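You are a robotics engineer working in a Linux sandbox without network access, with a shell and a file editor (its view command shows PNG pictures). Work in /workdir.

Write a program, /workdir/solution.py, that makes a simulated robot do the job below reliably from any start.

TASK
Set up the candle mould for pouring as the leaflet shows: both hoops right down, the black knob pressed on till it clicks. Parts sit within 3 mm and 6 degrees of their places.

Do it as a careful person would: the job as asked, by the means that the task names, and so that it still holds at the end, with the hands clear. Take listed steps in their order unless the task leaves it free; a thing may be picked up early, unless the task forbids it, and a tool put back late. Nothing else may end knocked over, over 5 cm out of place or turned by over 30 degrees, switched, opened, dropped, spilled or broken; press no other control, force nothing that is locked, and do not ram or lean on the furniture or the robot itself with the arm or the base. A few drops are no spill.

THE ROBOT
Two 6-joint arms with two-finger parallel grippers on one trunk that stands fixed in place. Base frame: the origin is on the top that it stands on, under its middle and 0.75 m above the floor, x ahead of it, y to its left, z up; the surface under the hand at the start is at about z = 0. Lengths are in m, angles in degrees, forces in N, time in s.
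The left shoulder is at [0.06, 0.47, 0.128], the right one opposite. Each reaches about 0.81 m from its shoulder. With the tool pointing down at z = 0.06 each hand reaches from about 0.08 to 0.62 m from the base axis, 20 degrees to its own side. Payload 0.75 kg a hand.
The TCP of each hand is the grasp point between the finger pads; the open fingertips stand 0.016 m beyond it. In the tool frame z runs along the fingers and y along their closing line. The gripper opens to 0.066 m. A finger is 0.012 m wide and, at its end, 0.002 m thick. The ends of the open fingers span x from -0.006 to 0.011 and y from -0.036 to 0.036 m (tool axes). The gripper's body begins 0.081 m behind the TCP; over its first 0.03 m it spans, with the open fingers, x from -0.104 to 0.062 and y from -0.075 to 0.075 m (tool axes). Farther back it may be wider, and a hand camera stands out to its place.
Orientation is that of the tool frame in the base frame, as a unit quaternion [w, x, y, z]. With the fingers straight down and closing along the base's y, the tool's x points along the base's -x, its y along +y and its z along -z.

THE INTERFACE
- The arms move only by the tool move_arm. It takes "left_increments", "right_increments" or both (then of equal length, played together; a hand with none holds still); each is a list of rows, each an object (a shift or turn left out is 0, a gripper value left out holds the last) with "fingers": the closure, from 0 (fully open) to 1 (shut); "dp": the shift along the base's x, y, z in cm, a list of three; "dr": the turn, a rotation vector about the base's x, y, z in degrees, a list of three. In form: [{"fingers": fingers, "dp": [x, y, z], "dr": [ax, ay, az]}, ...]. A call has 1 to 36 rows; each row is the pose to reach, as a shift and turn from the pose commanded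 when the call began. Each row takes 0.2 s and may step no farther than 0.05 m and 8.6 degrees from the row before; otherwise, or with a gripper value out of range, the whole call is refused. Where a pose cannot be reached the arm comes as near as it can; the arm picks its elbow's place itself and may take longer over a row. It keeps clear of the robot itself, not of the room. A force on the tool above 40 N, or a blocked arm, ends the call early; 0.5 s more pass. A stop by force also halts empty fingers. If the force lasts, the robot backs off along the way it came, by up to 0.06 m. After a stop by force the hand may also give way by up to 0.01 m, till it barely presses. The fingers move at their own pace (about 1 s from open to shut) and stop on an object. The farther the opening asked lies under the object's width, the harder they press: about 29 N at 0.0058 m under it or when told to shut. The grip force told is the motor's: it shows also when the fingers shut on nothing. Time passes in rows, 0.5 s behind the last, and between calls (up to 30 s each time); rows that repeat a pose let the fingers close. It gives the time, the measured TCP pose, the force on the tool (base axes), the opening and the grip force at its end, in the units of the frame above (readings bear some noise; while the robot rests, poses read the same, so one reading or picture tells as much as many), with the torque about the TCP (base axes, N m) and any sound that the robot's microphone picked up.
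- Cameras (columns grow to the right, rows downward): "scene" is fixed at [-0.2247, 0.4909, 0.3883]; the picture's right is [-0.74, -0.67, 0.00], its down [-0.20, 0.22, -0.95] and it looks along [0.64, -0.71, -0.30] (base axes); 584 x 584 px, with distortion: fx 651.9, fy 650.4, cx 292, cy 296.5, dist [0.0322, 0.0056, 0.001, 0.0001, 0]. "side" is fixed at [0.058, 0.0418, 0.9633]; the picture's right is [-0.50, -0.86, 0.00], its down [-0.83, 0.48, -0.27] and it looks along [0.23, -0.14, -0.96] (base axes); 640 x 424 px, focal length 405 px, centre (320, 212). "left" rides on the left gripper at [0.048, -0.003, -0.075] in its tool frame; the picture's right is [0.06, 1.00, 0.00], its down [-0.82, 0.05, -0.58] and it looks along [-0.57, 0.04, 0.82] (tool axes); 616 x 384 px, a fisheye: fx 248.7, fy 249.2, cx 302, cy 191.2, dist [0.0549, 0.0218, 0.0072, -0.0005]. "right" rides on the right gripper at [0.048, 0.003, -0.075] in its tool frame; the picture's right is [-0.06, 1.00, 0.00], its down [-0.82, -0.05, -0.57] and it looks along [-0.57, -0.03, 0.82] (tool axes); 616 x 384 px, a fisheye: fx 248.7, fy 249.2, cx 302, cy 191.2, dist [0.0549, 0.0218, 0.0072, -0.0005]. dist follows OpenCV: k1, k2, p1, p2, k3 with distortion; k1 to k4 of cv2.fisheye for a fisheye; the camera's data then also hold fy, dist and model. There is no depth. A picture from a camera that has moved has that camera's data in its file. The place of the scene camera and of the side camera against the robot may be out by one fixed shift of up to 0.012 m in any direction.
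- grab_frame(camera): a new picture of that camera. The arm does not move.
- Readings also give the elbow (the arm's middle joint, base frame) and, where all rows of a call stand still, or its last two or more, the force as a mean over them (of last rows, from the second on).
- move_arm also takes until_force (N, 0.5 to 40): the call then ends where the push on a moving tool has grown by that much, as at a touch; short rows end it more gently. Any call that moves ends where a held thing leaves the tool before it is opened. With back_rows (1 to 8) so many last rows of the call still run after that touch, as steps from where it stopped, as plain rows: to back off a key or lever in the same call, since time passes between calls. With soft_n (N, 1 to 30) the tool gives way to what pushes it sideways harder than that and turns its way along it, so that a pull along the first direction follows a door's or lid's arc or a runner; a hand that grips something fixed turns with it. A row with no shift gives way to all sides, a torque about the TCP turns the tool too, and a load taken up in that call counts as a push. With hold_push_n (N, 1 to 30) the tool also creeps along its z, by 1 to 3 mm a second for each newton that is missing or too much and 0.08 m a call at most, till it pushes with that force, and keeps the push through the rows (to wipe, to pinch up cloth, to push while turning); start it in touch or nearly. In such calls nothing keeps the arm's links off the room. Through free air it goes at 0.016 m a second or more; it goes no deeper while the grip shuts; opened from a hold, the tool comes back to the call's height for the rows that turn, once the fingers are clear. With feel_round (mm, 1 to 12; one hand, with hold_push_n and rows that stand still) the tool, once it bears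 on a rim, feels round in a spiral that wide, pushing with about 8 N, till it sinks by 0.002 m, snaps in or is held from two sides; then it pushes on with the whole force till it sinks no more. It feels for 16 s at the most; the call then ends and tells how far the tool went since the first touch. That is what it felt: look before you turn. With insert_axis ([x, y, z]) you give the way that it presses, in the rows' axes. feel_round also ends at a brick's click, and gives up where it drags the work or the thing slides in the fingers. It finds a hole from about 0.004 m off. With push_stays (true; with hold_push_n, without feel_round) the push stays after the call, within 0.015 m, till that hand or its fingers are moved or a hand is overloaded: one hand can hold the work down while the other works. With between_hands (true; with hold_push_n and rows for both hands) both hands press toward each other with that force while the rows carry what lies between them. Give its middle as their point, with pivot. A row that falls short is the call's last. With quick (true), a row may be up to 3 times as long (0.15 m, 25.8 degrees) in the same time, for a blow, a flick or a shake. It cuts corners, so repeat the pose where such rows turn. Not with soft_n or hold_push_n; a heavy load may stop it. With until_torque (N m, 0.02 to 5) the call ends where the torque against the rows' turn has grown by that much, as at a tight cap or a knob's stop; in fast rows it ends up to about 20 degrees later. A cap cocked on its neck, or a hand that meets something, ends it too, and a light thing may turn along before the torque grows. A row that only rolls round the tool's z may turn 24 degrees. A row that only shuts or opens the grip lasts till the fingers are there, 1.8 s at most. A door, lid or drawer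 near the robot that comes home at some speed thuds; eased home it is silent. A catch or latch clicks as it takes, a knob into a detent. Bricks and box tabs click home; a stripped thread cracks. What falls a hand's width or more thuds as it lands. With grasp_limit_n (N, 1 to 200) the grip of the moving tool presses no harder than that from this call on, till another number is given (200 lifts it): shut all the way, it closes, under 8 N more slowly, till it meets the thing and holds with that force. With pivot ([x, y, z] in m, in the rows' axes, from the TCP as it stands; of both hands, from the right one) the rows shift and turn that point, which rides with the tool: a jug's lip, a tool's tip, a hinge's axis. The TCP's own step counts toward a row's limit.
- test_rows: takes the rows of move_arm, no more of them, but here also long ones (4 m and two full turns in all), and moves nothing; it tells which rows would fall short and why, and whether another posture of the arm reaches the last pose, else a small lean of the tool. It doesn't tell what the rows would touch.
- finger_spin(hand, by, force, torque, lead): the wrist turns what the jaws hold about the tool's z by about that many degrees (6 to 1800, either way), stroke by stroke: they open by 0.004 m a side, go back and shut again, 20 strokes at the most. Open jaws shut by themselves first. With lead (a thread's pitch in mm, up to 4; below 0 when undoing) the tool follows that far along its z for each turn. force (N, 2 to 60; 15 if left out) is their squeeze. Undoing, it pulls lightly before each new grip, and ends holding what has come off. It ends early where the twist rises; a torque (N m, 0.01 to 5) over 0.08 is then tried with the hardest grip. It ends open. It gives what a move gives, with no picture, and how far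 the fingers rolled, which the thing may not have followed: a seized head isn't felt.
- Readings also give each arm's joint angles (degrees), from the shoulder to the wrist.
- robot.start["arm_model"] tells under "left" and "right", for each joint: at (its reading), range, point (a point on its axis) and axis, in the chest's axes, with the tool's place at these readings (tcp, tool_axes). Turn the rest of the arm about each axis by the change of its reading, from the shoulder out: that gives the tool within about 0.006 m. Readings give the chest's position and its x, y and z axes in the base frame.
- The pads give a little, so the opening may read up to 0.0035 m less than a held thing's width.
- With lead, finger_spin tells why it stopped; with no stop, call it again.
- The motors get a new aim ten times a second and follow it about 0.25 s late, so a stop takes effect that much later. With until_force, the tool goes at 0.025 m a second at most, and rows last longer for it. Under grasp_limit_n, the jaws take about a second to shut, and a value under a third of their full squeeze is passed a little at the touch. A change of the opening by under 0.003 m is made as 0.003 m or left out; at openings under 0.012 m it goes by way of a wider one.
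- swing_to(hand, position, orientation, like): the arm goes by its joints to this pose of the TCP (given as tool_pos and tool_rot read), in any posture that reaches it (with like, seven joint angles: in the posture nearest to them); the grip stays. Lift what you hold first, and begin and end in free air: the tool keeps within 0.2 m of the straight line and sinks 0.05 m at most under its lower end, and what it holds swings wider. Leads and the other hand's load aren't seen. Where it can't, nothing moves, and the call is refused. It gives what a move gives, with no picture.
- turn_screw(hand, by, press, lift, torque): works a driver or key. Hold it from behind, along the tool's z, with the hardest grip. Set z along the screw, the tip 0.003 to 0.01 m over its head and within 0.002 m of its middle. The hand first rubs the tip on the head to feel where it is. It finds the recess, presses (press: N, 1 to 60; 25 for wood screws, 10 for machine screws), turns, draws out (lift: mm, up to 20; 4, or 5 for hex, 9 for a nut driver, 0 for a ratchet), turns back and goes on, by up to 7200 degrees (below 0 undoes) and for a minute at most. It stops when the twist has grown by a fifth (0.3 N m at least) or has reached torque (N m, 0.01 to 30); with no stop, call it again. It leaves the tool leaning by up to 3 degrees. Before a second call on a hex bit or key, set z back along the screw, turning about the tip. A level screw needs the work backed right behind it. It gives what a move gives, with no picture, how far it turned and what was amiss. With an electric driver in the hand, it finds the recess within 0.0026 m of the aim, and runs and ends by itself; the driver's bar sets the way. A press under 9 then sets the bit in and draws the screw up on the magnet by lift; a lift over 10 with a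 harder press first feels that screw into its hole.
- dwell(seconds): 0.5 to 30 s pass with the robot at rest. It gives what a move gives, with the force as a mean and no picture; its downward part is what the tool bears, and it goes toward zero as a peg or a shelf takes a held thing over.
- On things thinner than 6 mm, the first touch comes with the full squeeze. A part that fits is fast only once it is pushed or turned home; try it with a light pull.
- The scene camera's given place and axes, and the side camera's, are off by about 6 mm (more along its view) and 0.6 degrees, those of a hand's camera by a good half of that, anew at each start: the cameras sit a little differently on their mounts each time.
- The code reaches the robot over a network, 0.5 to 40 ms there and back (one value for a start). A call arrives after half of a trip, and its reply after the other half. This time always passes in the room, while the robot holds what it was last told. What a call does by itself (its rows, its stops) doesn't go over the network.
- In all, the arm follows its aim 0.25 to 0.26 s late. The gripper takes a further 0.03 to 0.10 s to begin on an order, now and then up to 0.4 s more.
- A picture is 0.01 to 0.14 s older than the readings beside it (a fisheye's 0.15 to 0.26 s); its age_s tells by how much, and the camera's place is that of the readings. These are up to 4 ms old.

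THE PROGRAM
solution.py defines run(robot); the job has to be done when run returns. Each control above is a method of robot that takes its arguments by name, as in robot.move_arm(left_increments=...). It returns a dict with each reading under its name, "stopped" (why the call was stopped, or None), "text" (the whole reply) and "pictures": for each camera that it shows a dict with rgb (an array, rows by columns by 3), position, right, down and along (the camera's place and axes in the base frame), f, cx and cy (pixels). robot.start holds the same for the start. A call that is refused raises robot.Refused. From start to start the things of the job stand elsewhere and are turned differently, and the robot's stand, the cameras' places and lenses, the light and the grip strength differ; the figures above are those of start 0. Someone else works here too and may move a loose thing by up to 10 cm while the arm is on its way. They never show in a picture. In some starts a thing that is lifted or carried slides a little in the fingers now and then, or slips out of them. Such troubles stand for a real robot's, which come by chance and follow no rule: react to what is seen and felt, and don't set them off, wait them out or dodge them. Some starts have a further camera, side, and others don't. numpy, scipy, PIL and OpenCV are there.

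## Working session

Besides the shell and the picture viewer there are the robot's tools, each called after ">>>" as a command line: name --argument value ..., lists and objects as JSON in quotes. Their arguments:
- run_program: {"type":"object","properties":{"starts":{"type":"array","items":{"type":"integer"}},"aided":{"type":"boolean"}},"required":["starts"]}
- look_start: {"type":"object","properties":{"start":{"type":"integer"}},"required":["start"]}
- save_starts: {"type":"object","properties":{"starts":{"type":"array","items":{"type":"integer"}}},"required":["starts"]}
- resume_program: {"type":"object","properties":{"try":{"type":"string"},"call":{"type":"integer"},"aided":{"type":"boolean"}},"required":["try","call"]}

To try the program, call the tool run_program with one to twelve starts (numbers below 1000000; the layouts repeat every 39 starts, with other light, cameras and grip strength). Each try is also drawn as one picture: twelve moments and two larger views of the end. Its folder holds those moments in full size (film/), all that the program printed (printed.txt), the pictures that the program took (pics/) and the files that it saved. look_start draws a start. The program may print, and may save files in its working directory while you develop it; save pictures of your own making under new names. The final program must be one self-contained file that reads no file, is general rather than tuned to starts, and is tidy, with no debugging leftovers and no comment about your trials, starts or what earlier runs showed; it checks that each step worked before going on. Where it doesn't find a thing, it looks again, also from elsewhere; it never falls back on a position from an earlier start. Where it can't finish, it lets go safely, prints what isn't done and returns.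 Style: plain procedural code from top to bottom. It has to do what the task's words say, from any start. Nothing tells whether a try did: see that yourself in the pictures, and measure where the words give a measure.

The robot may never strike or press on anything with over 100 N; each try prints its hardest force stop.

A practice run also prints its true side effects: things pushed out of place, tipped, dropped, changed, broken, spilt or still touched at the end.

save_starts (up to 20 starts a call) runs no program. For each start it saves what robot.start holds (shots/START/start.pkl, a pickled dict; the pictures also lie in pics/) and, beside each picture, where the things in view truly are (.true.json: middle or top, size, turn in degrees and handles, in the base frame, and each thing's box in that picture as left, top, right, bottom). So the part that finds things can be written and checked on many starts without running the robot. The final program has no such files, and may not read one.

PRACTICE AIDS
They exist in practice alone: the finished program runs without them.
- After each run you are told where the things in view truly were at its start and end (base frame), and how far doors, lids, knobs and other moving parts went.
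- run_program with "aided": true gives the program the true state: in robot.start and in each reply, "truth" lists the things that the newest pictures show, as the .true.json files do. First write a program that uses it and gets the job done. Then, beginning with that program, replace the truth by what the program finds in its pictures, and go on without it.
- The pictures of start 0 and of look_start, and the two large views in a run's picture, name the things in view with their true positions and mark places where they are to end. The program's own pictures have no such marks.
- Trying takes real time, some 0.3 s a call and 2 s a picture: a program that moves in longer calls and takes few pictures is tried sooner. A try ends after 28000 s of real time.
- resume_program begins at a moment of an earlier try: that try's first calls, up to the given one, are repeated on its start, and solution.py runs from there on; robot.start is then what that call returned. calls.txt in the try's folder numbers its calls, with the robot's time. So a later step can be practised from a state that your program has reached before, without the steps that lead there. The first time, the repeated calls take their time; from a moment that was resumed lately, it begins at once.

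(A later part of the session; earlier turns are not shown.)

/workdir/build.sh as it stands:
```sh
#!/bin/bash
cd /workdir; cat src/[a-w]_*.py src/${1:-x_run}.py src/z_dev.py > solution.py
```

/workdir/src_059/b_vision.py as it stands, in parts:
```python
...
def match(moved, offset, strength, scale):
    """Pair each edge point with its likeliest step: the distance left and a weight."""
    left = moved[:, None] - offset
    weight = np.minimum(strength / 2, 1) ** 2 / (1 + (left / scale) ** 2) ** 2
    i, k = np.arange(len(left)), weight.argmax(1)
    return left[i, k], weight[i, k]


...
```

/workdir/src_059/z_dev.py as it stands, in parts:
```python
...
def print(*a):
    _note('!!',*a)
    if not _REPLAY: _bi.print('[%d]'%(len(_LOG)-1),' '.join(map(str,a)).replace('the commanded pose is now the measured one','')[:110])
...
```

View /workdir/runs/062_start759/film.png

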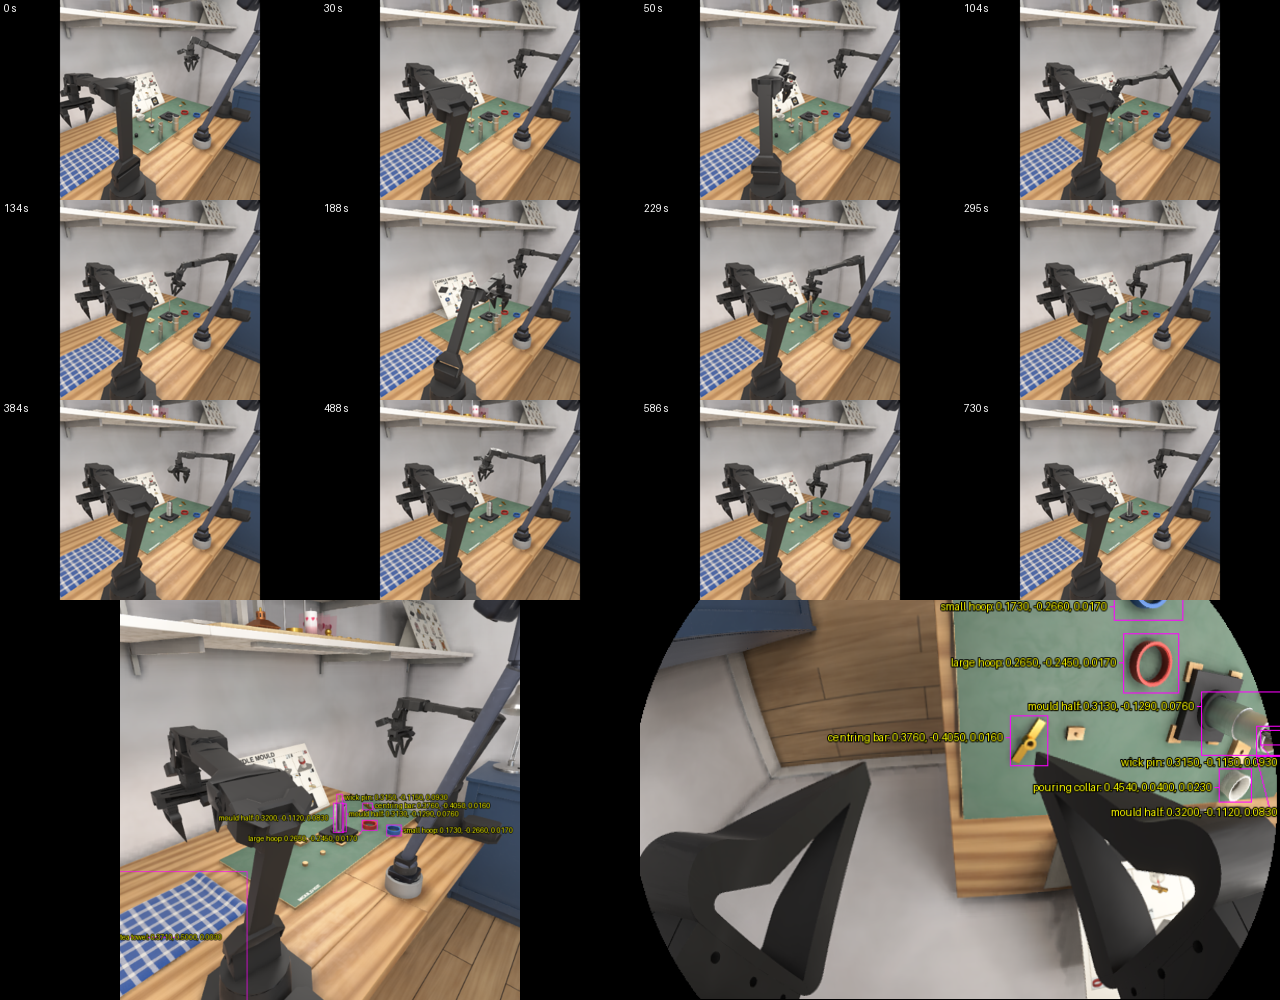

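```bash
cd /workdir; ls runs/062_start759; ls runs/062_start759/pics | grep png | tr '\n' ' '; echo; cut -c1-170 runs/062_start759/calls.txt | sed -n 60,260p | awk '{print}' | cut -c1-90 | head -210; cat dev/show.py
```

```text
calls.txt
film
film.png
pics
printed.txt
solution.py
000_left.png 000_right.png 000_scene.png 000_side.png 003_right.png 006_right.png 008_right.png 011_right.png 013_right.png 016_right.png 020_left.png 023_left.png 025_left.png 028_left.png 031_left.png 036_right.png 038_right.png 047_right.png 050_right.png 066_right.png 069_right.png 074_left.png 076_left.png 081_left.png 091_right.png 093_right.png 099_right.png 101_right.png 111_right.png 113_right.png 115_right.png 118_right.png 122_right.png 124_right.png 132_right.png 135_right.png 139_right.png 141_right.png 144_right.png 148_left.png 150_left.png 152_left.png 154_left.png 156_left.png 160_right.png 162_right.png 164_right.png 166_right.png 168_right.png 171_right.png 174_right.png 176_right.png 180_right.png 182_right.png 185_right.png 188_left.png 190_left.png 193_left.png 195_left.png 197_left.png 200_right.png 202_right.png 205_right.png 207_right.png 209_right.png 211_right.png 214_right.png 216_right.png 218_right.png 220_right.png 229_right.png 231_right.png 233_right.png 235_right.png 242_right.png 245_right.png 247_right.png 249_right.png 258_right.png 261_right.png 265_right.png 267_right.png 269_right.png 273_left.png 275_left.png 277_left.png 279_left.png 281_left.png 284_right.png 286_right.png 289_right.png 291_right.png 293_right.png 295_right.png 
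60 164.0 s move_arm
61 165.7 s move_arm
62 178.2 s move_arm
63 178.2 s grab_frame
64 181.1 s move_arm
65 182.6 s move_arm
66 184.3 s move_arm
67 185.7 s move_arm
68 187.8 s move_arm
69 194.6 s move_arm
70 201.4 s move_arm
71 201.4 s grab_frame
72 204.1 s move_arm
73 204.1 s grab_frame
74 206.1 s move_arm
75 207.9 s move_arm
76 216.0 s move_arm
77 219.5 s move_arm
78 219.5 s grab_frame
79 224.6 s move_arm
80 224.6 s grab_frame
81 228.7 s move_arm
82 230.0 s move_arm
83 231.7 s move_arm
84 233.7 s move_arm
85 235.0 s move_arm
86 238.1 s move_arm
87 245.3 s move_arm
88 245.3 s grab_frame
89 251.2 s move_arm
90 251.2 s grab_frame
91 256.0 s move_arm
92 256.0 s grab_frame
93 258.6 s move_arm
94 258.6 s grab_frame
95 260.7 s move_arm
96 262.4 s move_arm
97 265.2 s move_arm
98 265.2 s grab_frame
99 270.5 s move_arm
100 270.5 s grab_frame
101 274.5 s move_arm
102 276.8 s move_arm
103 278.8 s dwell
104 280.4 s move_arm
105 283.5 s move_arm
106 288.9 s move_arm
107 288.9 s grab_frame
108 294.8 s move_arm
109 294.8 s grab_frame
110 296.5 s move_arm
111 298.2 s move_arm
112 301.8 s move_arm
113 301.8 s grab_frame
114 305.8 s move_arm
115 305.8 s grab_frame
116 321.5 s move_arm
117 321.5 s grab_frame
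118 335.1 s move_arm
119 339.6 s move_arm
120 339.7 s grab_frame
121 342.3 s move_arm
122 342.3 s grab_frame
123 345.7 s move_arm
124 345.7 s grab_frame
125 348.9 s move_arm
126 348.9 s grab_frame
127 355.3 s move_arm
128 355.3 s grab_frame
129 360.5 s move_arm
130 364.9 s move_arm
131 364.9 s grab_frame
132 367.5 s move_arm
133 367.5 s grab_frame
134 370.9 s move_arm
135 370.9 s grab_frame
136 374.5 s move_arm
137 374.6 s grab_frame
138 378.0 s move_arm
139 378.0 s grab_frame
140 384.2 s move_arm
141 384.2 s grab_frame
142 404.7 s move_arm
143 404.7 s grab_frame
144 410.6 s move_arm
145 410.6 s grab_frame
146 412.3 s move_arm
147 414.1 s move_arm
148 417.6 s move_arm
149 417.6 s grab_frame
150 421.7 s move_arm
151 421.7 s grab_frame
152 438.1 s move_arm
153 438.1 s grab_frame
154 452.9 s move_arm
155 457.6 s move_arm
156 457.6 s grab_frame
157 460.2 s move_arm
158 460.2 s grab_frame
159 463.5 s move_arm
160 463.5 s grab_frame
161 466.7 s move_arm
162 466.7 s grab_frame
163 473.1 s move_arm
164 473.1 s grab_frame
165 477.7 s move_arm
166 481.9 s move_arm
167 481.9 s grab_frame
168 484.8 s move_arm
169 484.8 s grab_frame
170 488.2 s move_arm
171 488.2 s grab_frame
172 491.8 s move_arm
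173 491.8 s grab_frame
174 495.3 s move_arm
175 495.3 s grab_frame
176 501.3 s move_arm
177 501.4 s grab_frame
178 522.8 s move_arm
179 522.8 s grab_frame
180 528.7 s move_arm
181 528.7 s grab_frame
182 531.5 s move_arm
183 531.5 s grab_frame
184 534.3 s move_arm
185 534.4 s grab_frame
186 536.1 s move_arm
187 538.0 s move_arm
188 539.7 s move_arm
189 541.8 s move_arm
190 543.1 s move_arm
191 546.3 s move_arm
192 551.9 s move_arm
193 551.9 s grab_frame
194 557.8 s move_arm
195 557.8 s grab_frame
196 560.6 s move_arm
197 560.6 s grab_frame
198 563.5 s move_arm
199 563.5 s grab_frame
200 565.6 s move_arm
201 567.3 s move_arm
202 569.6 s move_arm
203 571.0 s move_arm
204 574.1 s move_arm
205 579.7 s move_arm
206 579.7 s grab_frame
207 585.6 s move_arm
208 585.6 s grab_frame
209 588.5 s move_arm
210 588.5 s grab_frame
211 591.2 s move_arm
212 591.2 s grab_frame
213 592.7 s move_arm
214 594.6 s move_arm
215 596.3 s move_arm
216 598.5 s move_arm
217 600.5 s dwell
218 602.1 s move_arm
219 605.4 s move_arm
220 611.0 s move_arm
221 611.0 s grab_frame
222 616.9 s move_arm
223 616.9 s grab_frame
224 618.7 s move_arm
225 620.4 s move_arm
226 624.0 s move_arm
227 624.0 s grab_frame
228 628.0 s move_arm
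229 628.0 s grab_frame
230 644.3 s move_arm
231 644.3 s grab_frame
232 659.6 s move_arm
233 663.6 s move_arm
234 663.6 s grab_frame
235 666.2 s move_arm
236 666.2 s grab_frame
237 669.4 s move_arm
238 669.4 s grab_frame
239 672.6 s move_arm
240 672.6 s grab_frame
241 679.5 s move_arm
242 679.5 s grab_frame
243 685.6 s move_arm
244 690.7 s move_arm
245 690.7 s grab_frame
246 693.4 s move_arm
247 693.4 s grab_frame
248 696.9 s move_arm
249 696.9 s grab_frame
250 700.3 s move_arm
251 700.3 s grab_frame
252 703.8 s move_arm
253 703.8 s grab_frame
254 709.9 s move_arm
255 709.9 s grab_frame
256 730.4 s move_arm
"""show.py RUN:pic,pic ... [z] [raw]"""
from collect import *
S=load(); ims=[]
for a in sys.argv[1:]:
    if ':' not in a: continue
    run,pics=a.split(':'); D=collect(run)
    for p in map(int,pics.split(',')):
        es=[e for e in D['events'] if e['pic']==p]; sets=[]
        if es:
            e=es[-1]; state(S,e); cam=full(S,D,e['cam'],p)
            if 'raw' not in sys.argv: sets=[(S.seen_edges(cam,e['part'],S.surroundings(cam,e['part'].get('name')))['uv'],(255,0,255)),(S.seen_edges(cam,S.body(S.BOARD+S.BASE),S.things(cam))['uv'],(0,255,255))]
        else: cam=dict(img=D['rgb'][p-1].astype(np.float32))
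        ims.append(draw(cam,sets,2.2 if 'z' in sys.argv else 1,(175,0,435,220) if 'z' in sys.argv else None,text=f'{run[4:]} {p}'))
tile(ims,3)
```

```bash
cd /workdir; cat > /tmp/tile.py <<'E'
import sys,cv2,numpy as np,glob
run=sys.argv[1]; ims=[]
for p in sys.argv[2].split(','):
    f=glob.glob(f'runs/{run}/pics/{int(p):03d}_*.png')[0]; im=cv2.imread(f)
    if 'z' in sys.argv: im=cv2.resize(im[0:260,160:450],None,fx=1.7,fy=1.7,interpolation=cv2.INTER_CUBIC)
    cv2.putText(im,p,(5,20),0,0.7,(0,255,255),2); ims.append(im)
n=3
while len(ims)%n: ims.append(0*ims[0])
cv2.imwrite('pics/m.png',np.vstack([np.hstack(ims[i:i+n]) for i in range(0,len(ims),n)]))
E
python3 /tmp/tile.py 062_start759 111,113,115,118,122,124,132,135,139 z
```

```text
(no output)
```

View /workdir/pics/m.png

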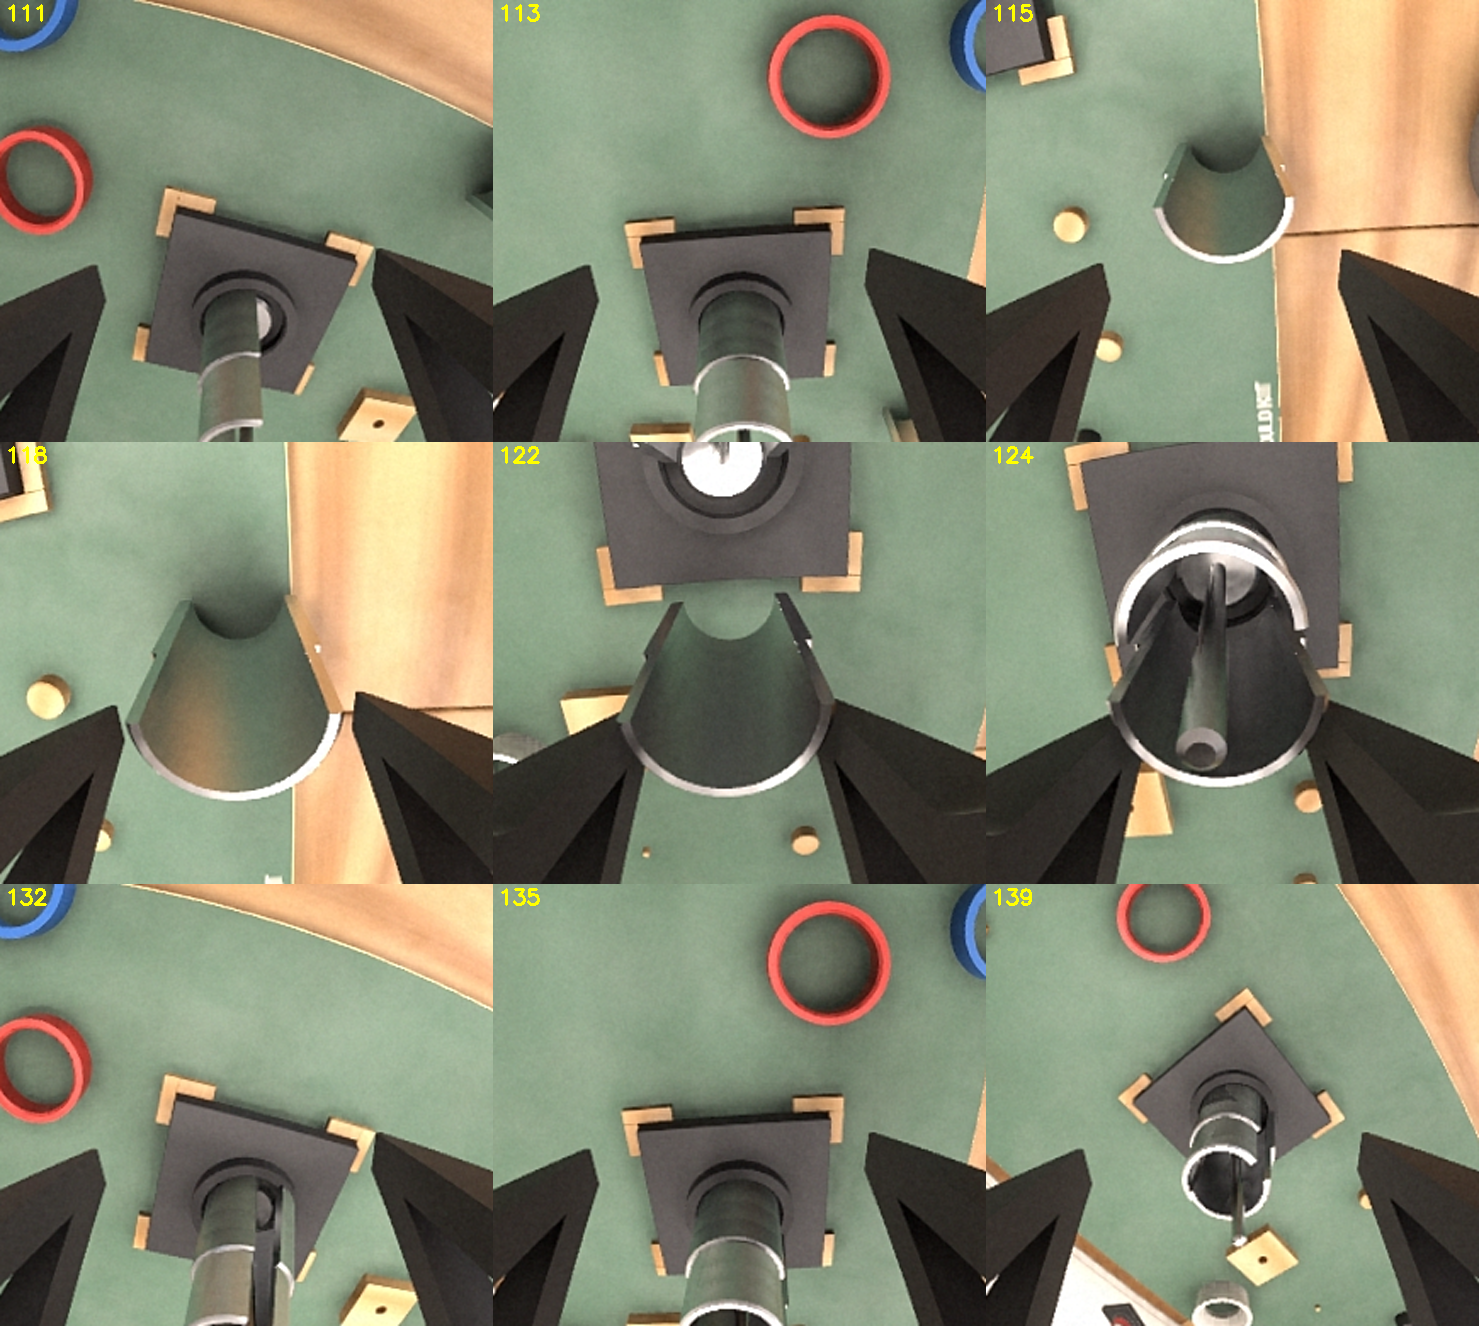

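```bash
cd /workdir; python3 /tmp/tile.py 062_start759 141,144,214,216,218,220,229,231,233,235,242,247 z
```

```text
(no output)
```

View /workdir/pics/m.png

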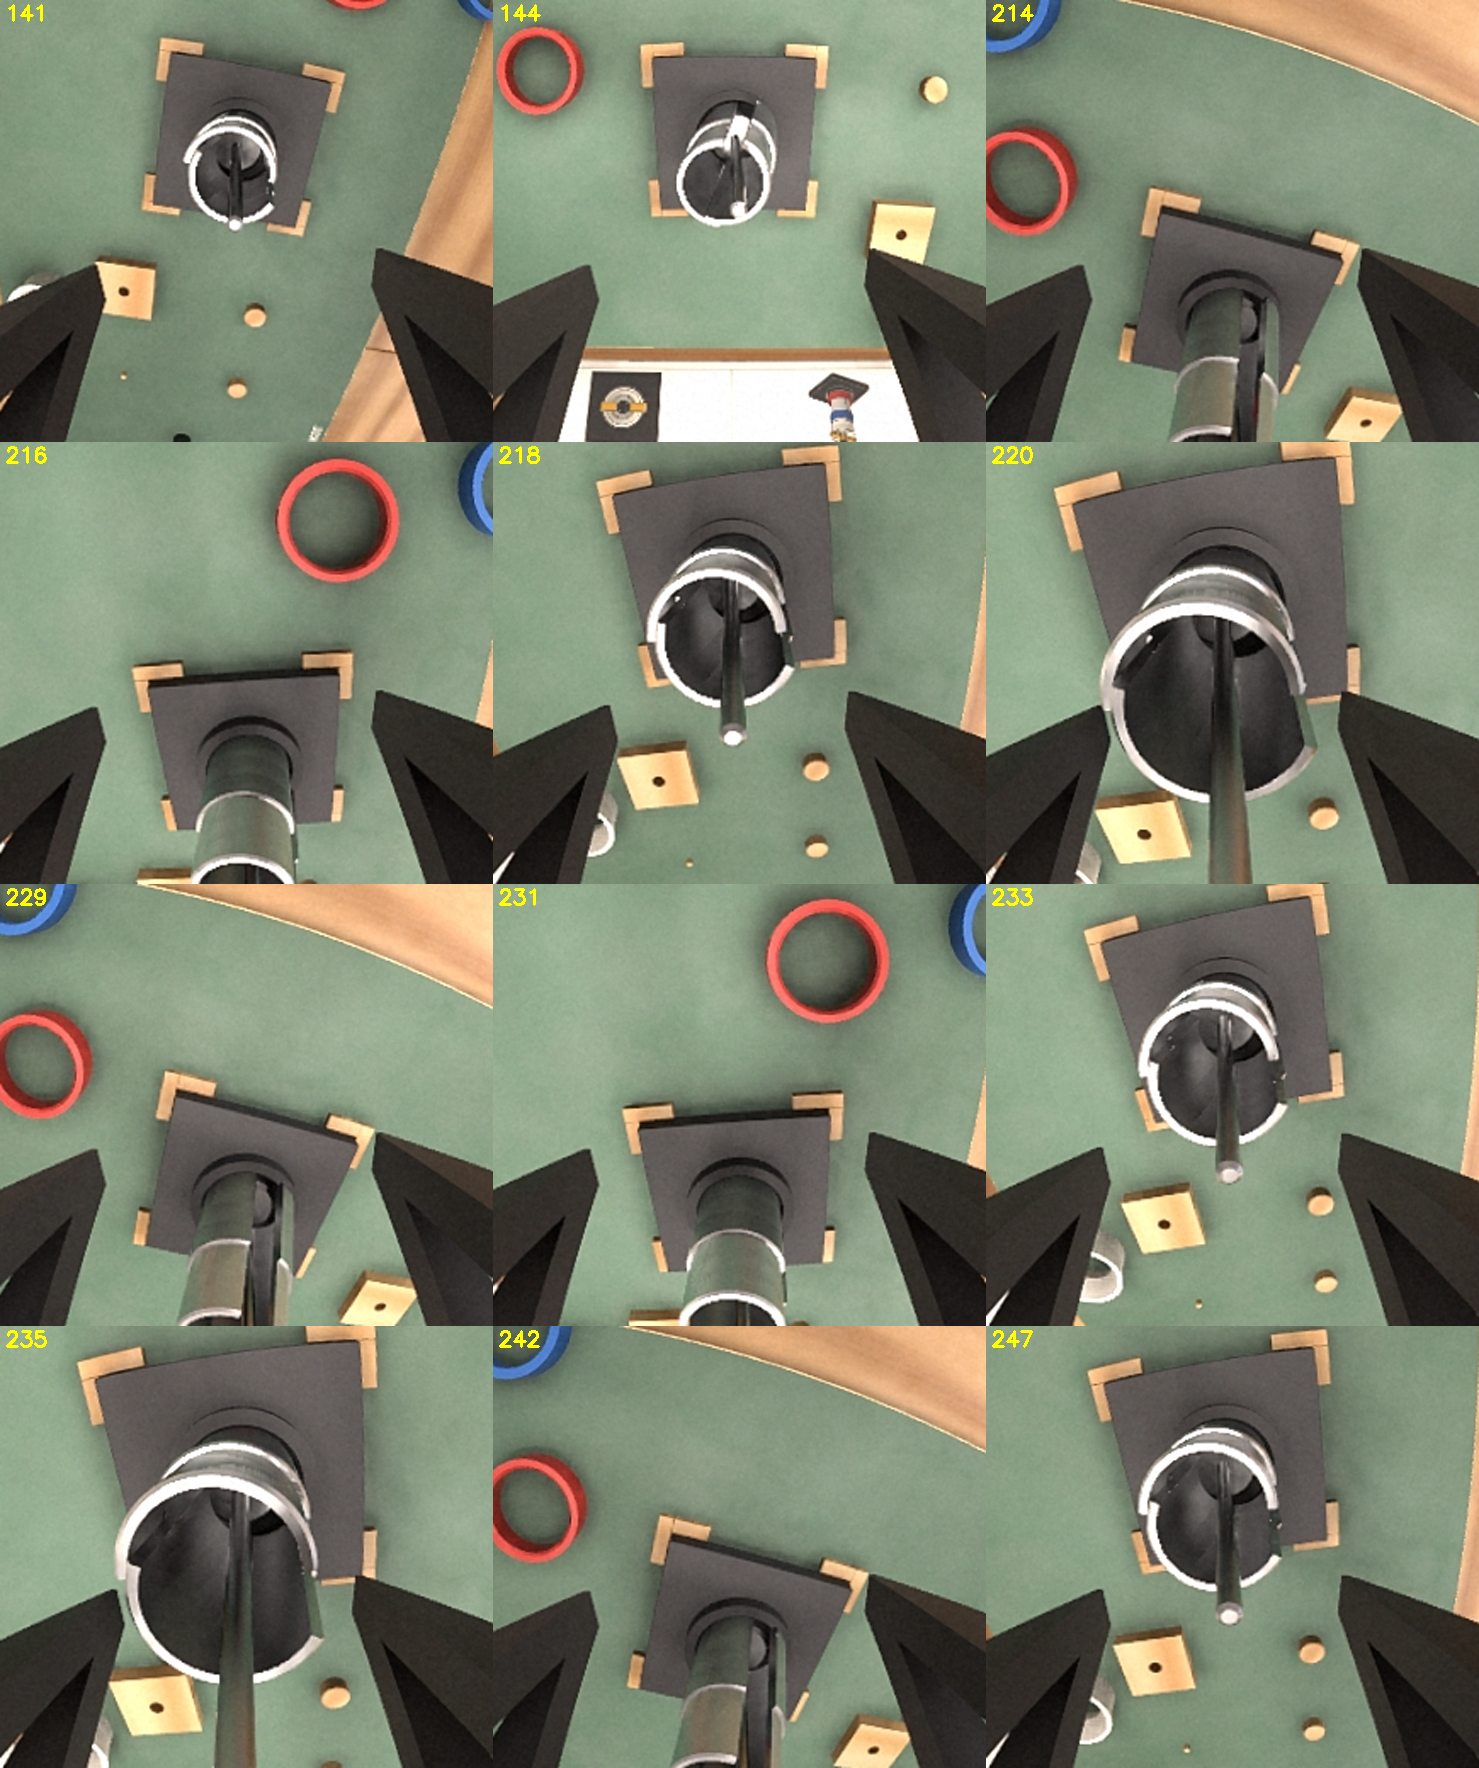

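```bash
cd /workdir; cat mkresume.sh; cat src/z_dev.py; cat dev/collect.py; grep -n "trace(" src/*.py; cat dev/ed.py
```

```text
#!/bin/bash
# mkresume.sh RUN CALL first_name [extra python file]
cd /workdir; { cat src/[a-w]_*.py src/x_run.py; [ -n "$4" ] && cat $4; cat <<P

def run(robot):
    _resume(robot,'$1/mark_$2.pkl'); heed(robot.start)
    todo = list(KINDS); todo = todo[todo.index("$3"):]
    if 'prelude' in globals(): prelude(robot)
    try:
        while todo and install(robot, todo[0]):
            todo.pop(0)
            if globals().get('ONLY') and len(KINDS)-len(todo)>=ONLY: break
    except (RuntimeError, LookupError) as trouble:
        print(f"{todo[0]}: {trouble}")
    stand_clear(robot)
    print("Not done: " + ", ".join(todo) if todo else "The mould is set up.")
P
cat src/z_dev.py; } > solution.py
# ======== development harness (not part of the final program)
import pickle as _pk, os as _os, time as _time, copy as _copy, builtins as _bi
_LOG=[]; _HOOK=[]; _OUT=[]
_REPLAY=_os.environ.get('REPLAY')
def _note(*a):
    t=' '.join(str(x) for x in a); _OUT.append(t)
    if _REPLAY: _bi.print(t)
def print(*a):
    _note('!!',*a)
    if not _REPLAY: _bi.print('[%d]'%(len(_LOG)-1),' '.join(map(str,a)).replace('the commanded pose is now the measured one','')[:110])
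def trace(tag,*a):
    for h in _HOOK: h(tag,*a)
class _Rec:
    def __init__(s,robot): s._r=robot; s.start=robot.start; s.Refused=robot.Refused; _LOG.append(('start',{},robot.start))
    def __getattr__(s,n):
        f=getattr(s._r,n)
        def call(**k):
            r=f(**k); _LOG.append((n,k,r))
            ex=[l for l in r['text'].split('\n') if not l.startswith(('t:','left_','right_','chest','left joints','right joints'))]
            if n!='grab_frame' and (ex or r['stopped']): _note('  call',len(_LOG)-1,ex)
            return r
        return call
_run=run
def run(robot):
    t0=_time.process_time()
    try: _run(_Rec(robot))
    except Exception:
        import traceback; _note(traceback.format_exc()); print(traceback.format_exc().strip().split('\n')[-1])
    finally:
        _note('cpu %.0f s, calls %d, pictures %d'%(_time.process_time()-t0,len(_LOG)-1,_npic()))
        if not _REPLAY: _pk.dump(_LOG,open('log.pkl','wb')); open('notes.txt','w').write('\n'.join(_OUT)+'\n')
def _say(tag,*a):
    f=lambda v,k=1e3: '('+' '.join('%.1f'%(x*k) for x in v)+')'
    if tag=='settle': _note('  settle',a[0],f(a[1]))
    if tag=='register' and (a[1]['fit']<0.45 or a[2]<6 and norm(relative(a[1],a[0])['p']-a[0]['p'])>0.003): _note('  register pic%d %.2f/%.0f'%(_npic(),a[1]['fit'],a[1]['support']),f(relative(a[1],a[0])['p']-a[0]['p']))
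    if tag in('fit','judge'): _note('  %s pic%d %s %.2f/%.0f'%(tag,_npic(),a[1].get('name'),a[1]['fit'],a[1]['support']),f(a[1]['p']),'moved',f(a[1]['p']-a[2]['p']),f(rotvec(a[1]['R']@a[2]['R'].T),1/DEG))
    if tag=='held':
        h=relative(a[0]['tool'],a[1]); _note('  held pic%d %s %.2f/%.0f'%(_npic(),a[1]['name'],a[1]['fit'],a[1]['support']),'at',f(a[1]['p']),'change',f(h['p']-a[2]['p']),f(rotvec(h['R']@a[2]['R'].T),1/DEG))
    if tag=='base' and norm(a[1]['p']-SCENE['base']['p'])>0.0007: _note('  base %.2f/%.0f'%(a[1]['fit'],a[1]['support']),f(a[1]['p']))
    if tag=='take': _note('  take',a[0],'%.2f'%a[1],a[2],a[3] and 'tilt %.0f open %.0f pinch %s'%(tilt_of(a[3])/DEG,a[3]['opening']*1e3,f(a[3]['pinch'])),f(PARTS[a[0]]['p']))
    if tag=='aim': _note('  aim',f(a[0],1))
    if tag=='shut': _note('  shut %.1f'%(a[1]*1e3))
    if tag=='foot': _note('  foot',a[0],f(a[1]['p']),_LOG[-1][2]['left_contact_force' if ARM['left']['holds'] else 'right_contact_force'])
    if tag=='mark':
        _note('== %s (call %d, pic %d)'%(a[0],len(_LOG)-1,_npic()))
        if not _REPLAY: _pk.dump((ARM,SCENE,PARTS,LAST_SEEN),open('mark_%d.pkl'%(len(_LOG)-1),'wb'))
def _npic(): return sum(n=='grab_frame' for n,k,r in _LOG)
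def _resume(robot,path):
    a,s,p,l=_pk.load(open('/workdir/runs/'+path,'rb')); PARTS.clear(); LAST_SEEN.clear(); ARM.update(a); SCENE.update(s); PARTS.update(p); LAST_SEEN.update(l)
_HOOK.append(_say)

def standing(kind, spot, yaw=0.0):
    return dict(body(SHAPES[kind], np.r_[spot, MAT], rz(yaw)), kind=kind)
"""Replay runs with their own solution.py and store every picture with the state at that time."""
from rp import *
import copy,io,contextlib
def collect(run):
    out=f'/workdir/runs/{run}/cams.pkl'
    if os.path.exists(out): return pickle.load(open(out,'rb'))
    S=load(f'/workdir/runs/{run}/solution.py'); D=dict(events=[],survey=None)
    def slim(cam): return {k:v for k,v in cam.items() if k not in('img','green','looks','grain','free')}
    def hook(tag,*a):
        if tag in('fit','held','judge'): D['events'].append(dict(tag=tag,pic=S._npic(),cam=slim(a[0]),part=a[1],was=a[2],PARTS=dict(S.PARTS),SCENE=dict(S.SCENE),holds={h:S.ARM[h]['holds'] for h in S.HANDS}))
    D['looks']={}; lk=S.look
    def l(robot,hand):
        c=lk(robot,hand); D['looks'][S._npic()]=dict(cam=slim(c),PARTS=dict(S.PARTS),SCENE=dict(S.SCENE),holds={h:S.ARM[h]['holds'] for h in S.HANDS}); return c
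    S.look=l
    gb=S.get_bearings
    def g(robot):
        c=gb(robot); D['survey']=[slim(x) for x in c]; return c
    S.get_bearings=g; S._HOOK.append(hook); F=Fake(run)
    with contextlib.redirect_stdout(io.StringIO()):
        try: S.run(F)
        except End: pass
    D['rgb']=[list(r['pictures'].values())[0]['rgb'] for n,k,r in F.L if n=='grab_frame']
    pickle.dump(D,open(out,'wb')); return D
def full(S,D,cam,pic):
    img=S.blur(D['rgb'][pic-1],0.6); return dict(cam,img=img,green=S.greenness(img))
def survey(S,D): return [full(S,D,c,i+1) for i,c in enumerate(D['survey'])]
def state(S,e):
    S.PARTS.clear(); S.PARTS.update(e['PARTS']); S.SCENE.update(e['SCENE'])
    for h in S.HANDS: S.ARM[h]['holds']=e['holds'][h]
if __name__=='__main__':
    from multiprocessing import Pool
    def f(r): collect(r); return r
    with Pool(2) as p: print(p.map(f,sys.argv[1:]))
src/c_arms.py:186:    doubt = np.sqrt(np.trace(cov[:3, :3])) / DEG
src/c_arms.py:195:    trace("register", cam, found, doubt)
src/c_arms.py:286:    trace("drive", hand, path[-1], arm["q"], way, reply)
src/d_find.py:210:                trace("candidate", name, score, part, floor, lean)
src/f_do.py:35:    trace("settle", _, world(goal, point) - world(tool_of(hand), point))
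src/f_do.py:68:    trace("held", cam, carried(cam["tool"], ARM[hand]["holds"]), held)
src/f_do.py:108:    trace("fit", cam, part, PARTS[name])
src/f_do.py:147:    trace("take", name, _, hand, held)
src/f_do.py:160:    trace("shut", hand, ARM[hand]["opening"])
src/f_do.py:207:    trace("foot", "put", held_part(hand))
src/f_do.py:245:    trace("foot", "dip", held_part(hand))
src/f_do.py:265:        trace("foot", z, held_part(hand))
src/f_do.py:279:        trace("foot", z, held_part(hand))
src/f_do.py:313:            trace("aim", aim)
src/f_do.py:357:    trace("judge", cams[-1], part, place)
src/f_do.py:373:    trace("foot", "ease", held_part(hand))
src/f_do.py:398:    trace("shut", "right", ARM["right"]["opening"])
src/f_do.py:440:        trace("mark", name)
src/z_dev.py:11:def trace(tag,*a):
def sub(path, a, b, n=1):
    path='/workdir/src/'+path; s=open(path).read(); assert s.count(a)>=1, (path,a); assert n is None or s.count(a)==n, (path,a,s.count(a)); open(path,'w').write(s.replace(a,b))
def fn(path, name, new, upto=None):
    """replace top-level function name (through upto) by new text"""
    import re
    path='/workdir/src/'+path; s=open(path).read(); i=s.index('def '+name+'('); k=s.index('def '+upto+'(') if upto else i
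    m=re.search(r'\n\n\n(?=\S)',s[k:]); j=k+m.end() if m else len(s)
    open(path,'w').write(s[:i]+(new.strip('\n')+'\n\n\n' if new.strip() else '')+s[j:])
```

```bash
cd /workdir; grep -l "second half: the right arm was stopped" runs/*/printed.txt | tail -30; echo; grep -l "first half: the right arm was stopped" runs/*/printed.txt | tail -30; echo; grep -c "" runs/05[6-9]*/printed.txt | head -3; grep -h "half" runs/0{4,5,6}*/printed.txt | cut -c1-70 | sed 's/row [0-9]*/row N/' | sort | uniq -c | sort -rn | head -20
```

```text
runs/025_start143/printed.txt
runs/031_start200/printed.txt
runs/031_start202/printed.txt
runs/032_start300/printed.txt
runs/038_start227/printed.txt
runs/048_start432/printed.txt
runs/053_start624/printed.txt
runs/056_start632/printed.txt
runs/056_start650/printed.txt
runs/057_start656/printed.txt
runs/057_start660/printed.txt
runs/062_start759/printed.txt

runs/017_start38/printed.txt
runs/017_start45/printed.txt
runs/018_start38/printed.txt
runs/019_start38/printed.txt
runs/027_start158/printed.txt
runs/027_start166/printed.txt
runs/028_start176/printed.txt
runs/030_start189/printed.txt
runs/030_start191/printed.txt
runs/030_start193/printed.txt
runs/030_start196/printed.txt
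runs/031_start205/printed.txt
runs/037_start244/printed.txt
runs/038_start229/printed.txt
runs/040_start419/printed.txt

runs/056_start624/printed.txt:1
runs/056_start628/printed.txt:2
runs/056_start632/printed.txt:11
      8 first half: neither hand can get at it
      3 second half: the right arm was stopped: stopped in row N (right hand):
      3 second half: it isn't on the mould
      2 second half: it isn't on the board; it may have fallen onto the mould
      2 first half: the fingers missed it
      1 second half: the left arm was stopped: stopped in row N (left hand): t
      1 second half: the left arm was stopped: stopped in row N (left hand): 
      1 second half: the fingers missed it
      1 second half: it lies the other way round
      1 second half: it is nowhere to be seen
      1 first half: the right arm was stopped: stopped in row N (right hand): 
      1 first half: the left arm was stopped: stopped in row N (left hand): th
      1 first half: it isn't on the board; it may have fallen onto the mould
      1 [98] second half: the right arm was stopped: stopped in row N (right h
      1 [78] second half: the left arm was stopped: stopped in row N (left han
      1 [75] second half: the right arm was stopped: stopped in row N (right h
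      1 [75] Not done: pin, first half, second half, large hoop, small hoop, c
      1 [5] Not done: pin, first half, second half, large hoop, small hoop, co
      1 [204] Not done: first half, second half, large hoop, small hoop, colla
      1 [201] first half: the right hand finds no clear way
```

```bash
cd /workdir; for r in 048_start432 053_start624 056_start632 056_start650 057_start656 057_start660; do echo "--- $r"; grep -B7 -A8 "!! second half: the right arm was stopped" runs/$r/notes.txt 2>/dev/null | cut -c1-150 | head -18; done; ./build.sh
```

```text
--- 048_start432
  take second half 2.72 right tilt 0 open 56 pinch (8.0 0.0 90.0) (-127.5 187.9 9.0)
  fit pic23 second half 0.62/176 (-126.4 188.3 8.6) moved (1.1 0.3 -0.3) (0.2 -0.0 0.8)
  fit pic24 second half 0.68/266 (-126.3 187.6 10.0) moved (0.2 -0.7 1.3) (-0.2 -0.0 -0.2)
  settle 1 (-0.4 -0.8 -0.5)
  shut 39.5
== second half (call 74, pic 24)
  call 75 ['stopped in row 6 (right hand): the held thing left the tool; the commanded pose is now the measured one']
!! second half: the right arm was stopped: stopped in row 6 (right hand): the held thing left the tool; the commanded pose is now the measured one
== second half (call 75, pic 24)
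  register pic26 0.81/188 (-0.2 -1.1 3.9)
== second half (call 82, pic 26)
  take second half 17.20 left tilt 125 open 60 pinch (2.0 0.0 50.0) (-126.2 170.3 36.2)
  fit pic27 second half 0.79/266 (-126.7 170.1 36.3) moved (-0.5 -0.2 0.1) (-3.8 1.1 -0.5)
  fit pic28 second half 0.78/402 (-126.5 170.1 36.4) moved (0.2 -0.1 0.1) (-0.2 0.2 0.1)
  settle 0 (-0.6 -0.2 -0.0)
  shut 44.7
--
== second half (call 172, pic 44)
--- 053_start624
--- 056_start632
  take second half 0.08 right tilt 0 open 56 pinch (8.0 0.0 90.0) (-120.8 119.7 9.0)
  fit pic27 second half 0.71/186 (-121.2 122.3 8.4) moved (-0.4 2.6 -0.6) (0.1 -0.0 0.5)
  fit pic28 second half 0.70/276 (-121.4 122.7 9.1) moved (-0.3 0.4 0.7) (0.2 -0.1 -1.1)
  settle 2 (-0.5 0.6 0.1)
  shut 39.2
== second half (call 102, pic 28)
  call 103 ['stopped in row 11 (right hand): the held thing left the tool; the commanded pose is now the measured one']
!! second half: the right arm was stopped: stopped in row 11 (right hand): the held thing left the tool; the commanded pose is now the measured one
== second half (call 103, pic 28)
== second half (call 110, pic 30)
  take second half inf None None (69.8 91.7 31.5)
!! second half: neither hand can get at it
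== second half (call 110, pic 30)
== second half (call 114, pic 32)
  take second half inf None None (69.2 92.3 31.8)
!! second half: neither hand can get at it
--- 056_start650
== second half (call 130, pic 30)
  take second half 1.54 right tilt 0 open 56 pinch (8.0 0.0 90.0) (-84.6 158.1 9.1)
  fit pic31 second half 0.64/177 (-84.6 157.1 8.6) moved (-0.1 -1.0 -0.5) (0.1 0.0 0.6)
  fit pic32 second half 0.64/260 (-84.4 157.1 8.8) moved (0.2 -0.0 0.2) (0.0 0.0 -0.2)
  settle 2 (-0.5 -0.5 0.8)
  shut 40.2
  call 140 ['stopped in row 6 (right hand): the held thing left the tool; the commanded pose is now the measured one']
!! second half: the right arm was stopped: stopped in row 6 (right hand): the held thing left the tool; the commanded pose is now the measured one
== second half (call 140, pic 32)
== second half (call 148, pic 34)
  take second half 3.22 left tilt 0 open 56 pinch (8.0 0.0 90.0) (-60.2 166.3 9.0)
  fit pic35 second half 0.49/123 (-60.3 166.4 8.7) moved (-0.1 0.1 -0.3) (-0.0 -0.1 -1.3)
  fit pic36 second half 0.53/168 (-60.3 166.5 9.0) moved (0.0 0.1 0.3) (0.0 0.0 0.1)
  settle 0 (-0.2 0.2 1.3)
  shut 40.5
== second half (call 156, pic 36)
--- 057_start656
== second half (call 95, pic 26)
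  take second half 0.11 right tilt 0 open 56 pinch (8.0 0.0 90.0) (-140.3 44.2 8.9)
  fit pic27 second half 0.67/173 (-139.6 44.2 7.5) moved (0.7 -0.0 -1.4) (0.0 -0.1 0.3)
  fit pic28 second half 0.72/250 (-139.5 44.2 8.3) moved (0.1 -0.0 0.8) (-0.1 -0.0 0.5)
  settle 0 (-0.8 -0.0 0.1)
  shut 39.2
  call 101 ['stopped in row 6 (right hand): the held thing left the tool; the commanded pose is now the measured one']
!! second half: the right arm was stopped: stopped in row 6 (right hand): the held thing left the tool; the commanded pose is now the measured one
== second half (call 101, pic 28)
== second half (call 108, pic 30)
  take second half 17.25 right tilt 105 open 60 pinch (10.5 0.0 50.0) (-164.9 32.8 0.7)
  fit pic31 second half 0.43/28 (-164.2 30.3 0.1) moved (0.7 -2.5 -0.7) (-0.1 -0.0 -0.0)
  fit pic32 second half 0.45/76 (-164.5 33.0 1.9) moved (-0.3 2.7 1.8) (-0.1 0.7 -0.7)
  settle 2 (-0.2 -0.7 0.7)
  shut 43.4
== second half (call 118, pic 32)
--- 057_start660
== second half (call 91, pic 26)
  take second half 0.08 right tilt 0 open 56 pinch (8.0 0.0 90.0) (-115.2 126.0 9.1)
  fit pic27 second half 0.68/172 (-114.8 125.8 8.5) moved (0.4 -0.2 -0.6) (-0.1 -0.1 -1.5)
  fit pic28 second half 0.73/281 (-115.0 125.9 9.0) moved (-0.2 0.1 0.5) (-0.0 0.0 -0.7)
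  settle 1 (0.1 -0.4 0.5)
  shut 39.6
  call 98 ['stopped in row 6 (right hand): the held thing left the tool; the commanded pose is now the measured one']
!! second half: the right arm was stopped: stopped in row 6 (right hand): the held thing left the tool; the commanded pose is now the measured one
== second half (call 98, pic 28)
  register pic30 0.70/194 (-0.1 -1.6 -2.7)
== second half (call 105, pic 30)
  take second half 0.08 right tilt 0 open 56 pinch (8.0 0.0 90.0) (-114.0 98.5 8.9)
  fit pic31 second half 0.74/190 (-114.1 98.3 8.1) moved (-0.1 -0.2 -0.8) (0.1 -0.2 1.9)
  fit pic32 second half 0.74/282 (-114.4 97.8 8.7) moved (-0.4 -0.5 0.6) (-0.1 0.1 -0.4)
  settle 2 (1.0 -0.3 -0.0)
  shut 39.6
```

>>> run_program --starts '[759]'

```text
start 759: the program ran to its end; ended at 623 s after 249 calls; force stops 0; side effects: none; picture: runs/063_start759/film.png
truly, at the start (base frame, m): wick pin middle [0.326, 0.064, 0.087], turned -171.0 degrees; mould half middle [0.187, 0.001, 0.059], turned 89.0 degrees; mould half middle [0.202, 0.122, 0.059], turned 29.0 degrees; large hoop middle [0.265, -0.245, 0.017], turned -90.0 degrees; small hoop middle [0.173, -0.266, 0.017], turned -138.0 degrees; pouring collar middle [0.454, 0.04, 0.023], turned -167.0 degrees; centring bar middle [0.376, -0.405, 0.016], turned 151.0 degrees; wick knob middle [0.32, 0.202, 0.02], turned -33.0 degrees; tea towel middle [0.371, 0.5, 0.003], its own corners [[0.486, 0.667, 0.001], [0.481, 0.665, 0.003], [0.482, 0.659, 0.004], [0.482, 0.654, 0.006]], 26% lying open; mould base middle [0.315, -0.115, 0.022], turned -90.0 degrees; ball finial middle [0.41, -0.16, 0.672], turned -90.0 degrees; mould kit board middle [0.335, -0.115, 0.011], turned -90.0 degrees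; pillar candle middle [0.41, -0.08, 0.695], turned -90.0 degrees; lantern kit board middle [0.525, -0.115, 0.662], turned -90.0 degrees
truly, at the end (base frame, m): wick pin middle [0.315, -0.115, 0.093], turned -169.0 degrees; mould half middle [0.316, -0.103, 0.075], turned 89.0 degrees; mould half middle [0.315, -0.126, 0.075], turned -90.0 degrees; large hoop middle [0.315, -0.115, 0.043], turned -29.0 degrees; small hoop middle [0.315, -0.115, 0.095], turned -136.0 degrees; pouring collar middle [0.316, -0.114, 0.127], turned -152.0 degrees; centring bar middle [0.315, -0.115, 0.148], turned -91.0 degrees; wick knob middle [0.315, -0.115, 0.168], turned -63.0 degrees; tea towel middle [0.371, 0.5, 0.003], its own corners [[0.486, 0.667, 0.001], [0.481, 0.665, 0.003], [0.482, 0.659, 0.004], [0.482, 0.654, 0.006]], 26% lying open; mould base middle [0.315, -0.115, 0.022], turned -90.0 degrees
[249] The mould is set up.
```

```bash
cd /workdir; awk '/take first half/,/take large/' runs/063_start759/notes.txt | cut -c1-150 | tail -42; cat > dev/t72.py <<'E'
import glob,re,numpy as np
rows=[]
for f in sorted(glob.glob('/workdir/runs/0[4-6]*/notes.txt')):
    L=open(f).read().split('\n'); cur=None; seq=[]
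    for l in L+['== end']:
        if l.startswith('== '):
            if seq: rows.append((f.split('/')[-2],cur,seq))
            cur=l[3:].split(' (')[0]; seq=[]
        elif cur and 'half' in cur and l.startswith('  foot') and l.split()[1] in('30','22.5'):
            m=re.match(r'  foot (\S+) \((.*)\) \[(.*)\]',l); seq.append((m[1],[float(x) for x in m[2].split()],[float(x) for x in m[3].split(',')]))
for nm in('first half','second half'):
    R=[r for r in rows if r[1]==nm]; print(nm,len(R),'stuck:',sum(len(r[2])>2 for r in R))
    for st in('30','22.5'):
        A=np.array([s[1]+s[2] for r in R for s in r[2] if s[0]==st]); print(st,'mean',A.mean(0).round(1),'sd',A.std(0).round(1),'max',A.max(0),'min',A.min(0))
    for r in R:
        if len(r[2])>2: print('  ',r[0],[(s[0],s[1],s[2][2]) for s in r[2]][:4])
E
python3 dev/t72.py
```

```text
  take first half 3.20 left tilt 0 open 56 pinch (8.0 0.0 90.0) (-123.4 231.5 9.0)
  fit pic18 first half 0.44/106 (-123.7 230.8 8.3) moved (-0.3 -0.6 -0.7) (-0.2 0.3 1.2)
  fit pic19 first half 0.47/159 (-123.7 230.7 9.0) moved (-0.1 -0.1 0.7) (-0.0 0.3 0.4)
  settle 0 (0.2 0.5 0.6)
  shut 40.7
== first half (call 55, pic 19)
  register pic20 0.74/485 (-0.3 0.7 -3.5)
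  held pic20 first half 0.50/107 at (-120.9 61.9 28.4) change (0.5 -0.4 -0.3) (0.2 0.8 -1.5)
  settle 1 (1.2 0.9 0.5)
  foot put (-120.4 58.0 8.4) [2.1, -6.5, 2.6]
== first half (call 62, pic 20)
  take first half 0.59 right tilt 0 open 56 pinch (8.0 0.0 90.0) (-120.4 58.0 9.0)
  fit pic21 first half 0.73/192 (-119.9 59.3 8.1) moved (0.5 1.2 -0.9) (0.0 -0.1 1.4)
  fit pic22 first half 0.76/285 (-119.9 59.2 8.6) moved (-0.0 -0.0 0.5) (-0.0 -0.0 -0.5)
  settle 0 (0.2 0.5 -0.8)
  shut 39.0
== first half (call 70, pic 22)
  held pic23 first half 0.66/139 at (1.4 -54.0 46.8) change (1.9 0.2 -0.4) (-0.2 0.4 -0.2)
  held pic24 first half 0.50/102 at (-0.2 -7.8 44.1) change (0.0 -0.2 -0.1) (0.1 -0.0 -0.2)
  settle 4 (-0.7 -0.1 -0.0)
  foot 30 (-0.5 -0.8 30.3) [-1.0, -0.7, -0.5]
  foot 22.5 (1.1 1.0 25.2) [-0.1, -1.4, 1.2]
== first half (call 84, pic 24)
  judge pic26 first half 0.59/211 (0.9 0.2 25.4) moved (0.8 0.0 0.4) (-0.3 0.1 0.8)
== second half (call 88, pic 26)
  take second half 0.06 right tilt 0 open 56 pinch (8.0 0.0 90.0) (-128.1 104.1 8.8)
  fit pic27 second half 0.73/191 (-127.7 103.9 8.1) moved (0.4 -0.2 -0.7) (-0.0 -0.1 0.8)
  fit pic28 second half 0.76/300 (-127.9 103.6 8.7) moved (-0.2 -0.2 0.6) (-0.0 0.0 -0.9)
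  settle 0 (0.7 0.3 0.2)
  shut 39.7
== second half (call 94, pic 28)
  held pic29 second half 0.66/135 at (-0.3 54.6 46.4) change (-1.8 -0.4 0.7) (0.1 -0.2 0.4)
  held pic30 second half 0.60/113 at (0.7 8.4 44.8) change (0.4 0.1 -0.7) (-0.0 0.4 0.2)
  settle 4 (-0.7 0.7 -0.3)
  foot 30 (-0.6 0.3 30.7) [-1.7, -2.2, -1.6]
  foot 22.5 (0.5 1.9 25.0) [1.9, 1.7, 4.8]
== second half (call 107, pic 30)
  judge pic32 second half 0.65/150 (0.4 0.5 24.9) moved (0.2 0.4 -0.1) (-0.1 0.2 -1.2)
== large hoop (call 111, pic 32)
  take large hoop 0.09 right tilt 0 open 66 pinch (0.0 0.0 14.0) (-49.6 -130.7 9.1)
first half 36 stuck: 0
30 mean [ 0.  -0.3 30.1 -0.5 -0.8 -1.4] sd [0.5 0.7 0.6 1.9 2.2 1.2] max [ 1.2  1.1 31.4  4.4  4.5  2.8] min [-1.1 -2.2 28.7 -3.3 -4.6 -3. ]
22.5 mean [ 0.5  0.8 25.2  0.3  0.2  1.4] sd [0.7 0.8 0.6 1.9 2.8 1.8] max [ 2.8  2.6 28.6  4.1  5.3  4.2] min [-0.8 -0.3 24.2 -4.6 -6.9 -2.6]
second half 35 stuck: 0
30 mean [-0.2  0.2 29.8  0.2  0.  -1.3] sd [0.5 0.8 1.2 2.4 3.1 1.4] max [ 0.7  2.6 32.6  5.   6.4  2.6] min [-1.4 -1.2 26.9 -4.1 -5.1 -3.7]
22.5 mean [ 0.1  1.  24.7  0.1  0.1  0.7] sd [0.5 0.6 0.3 2.2 2.7 1.9] max [ 1.   2.4 25.1  5.6  7.   5. ] min [-1.  -0.6 24.1 -3.1 -4.  -4.5]
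```

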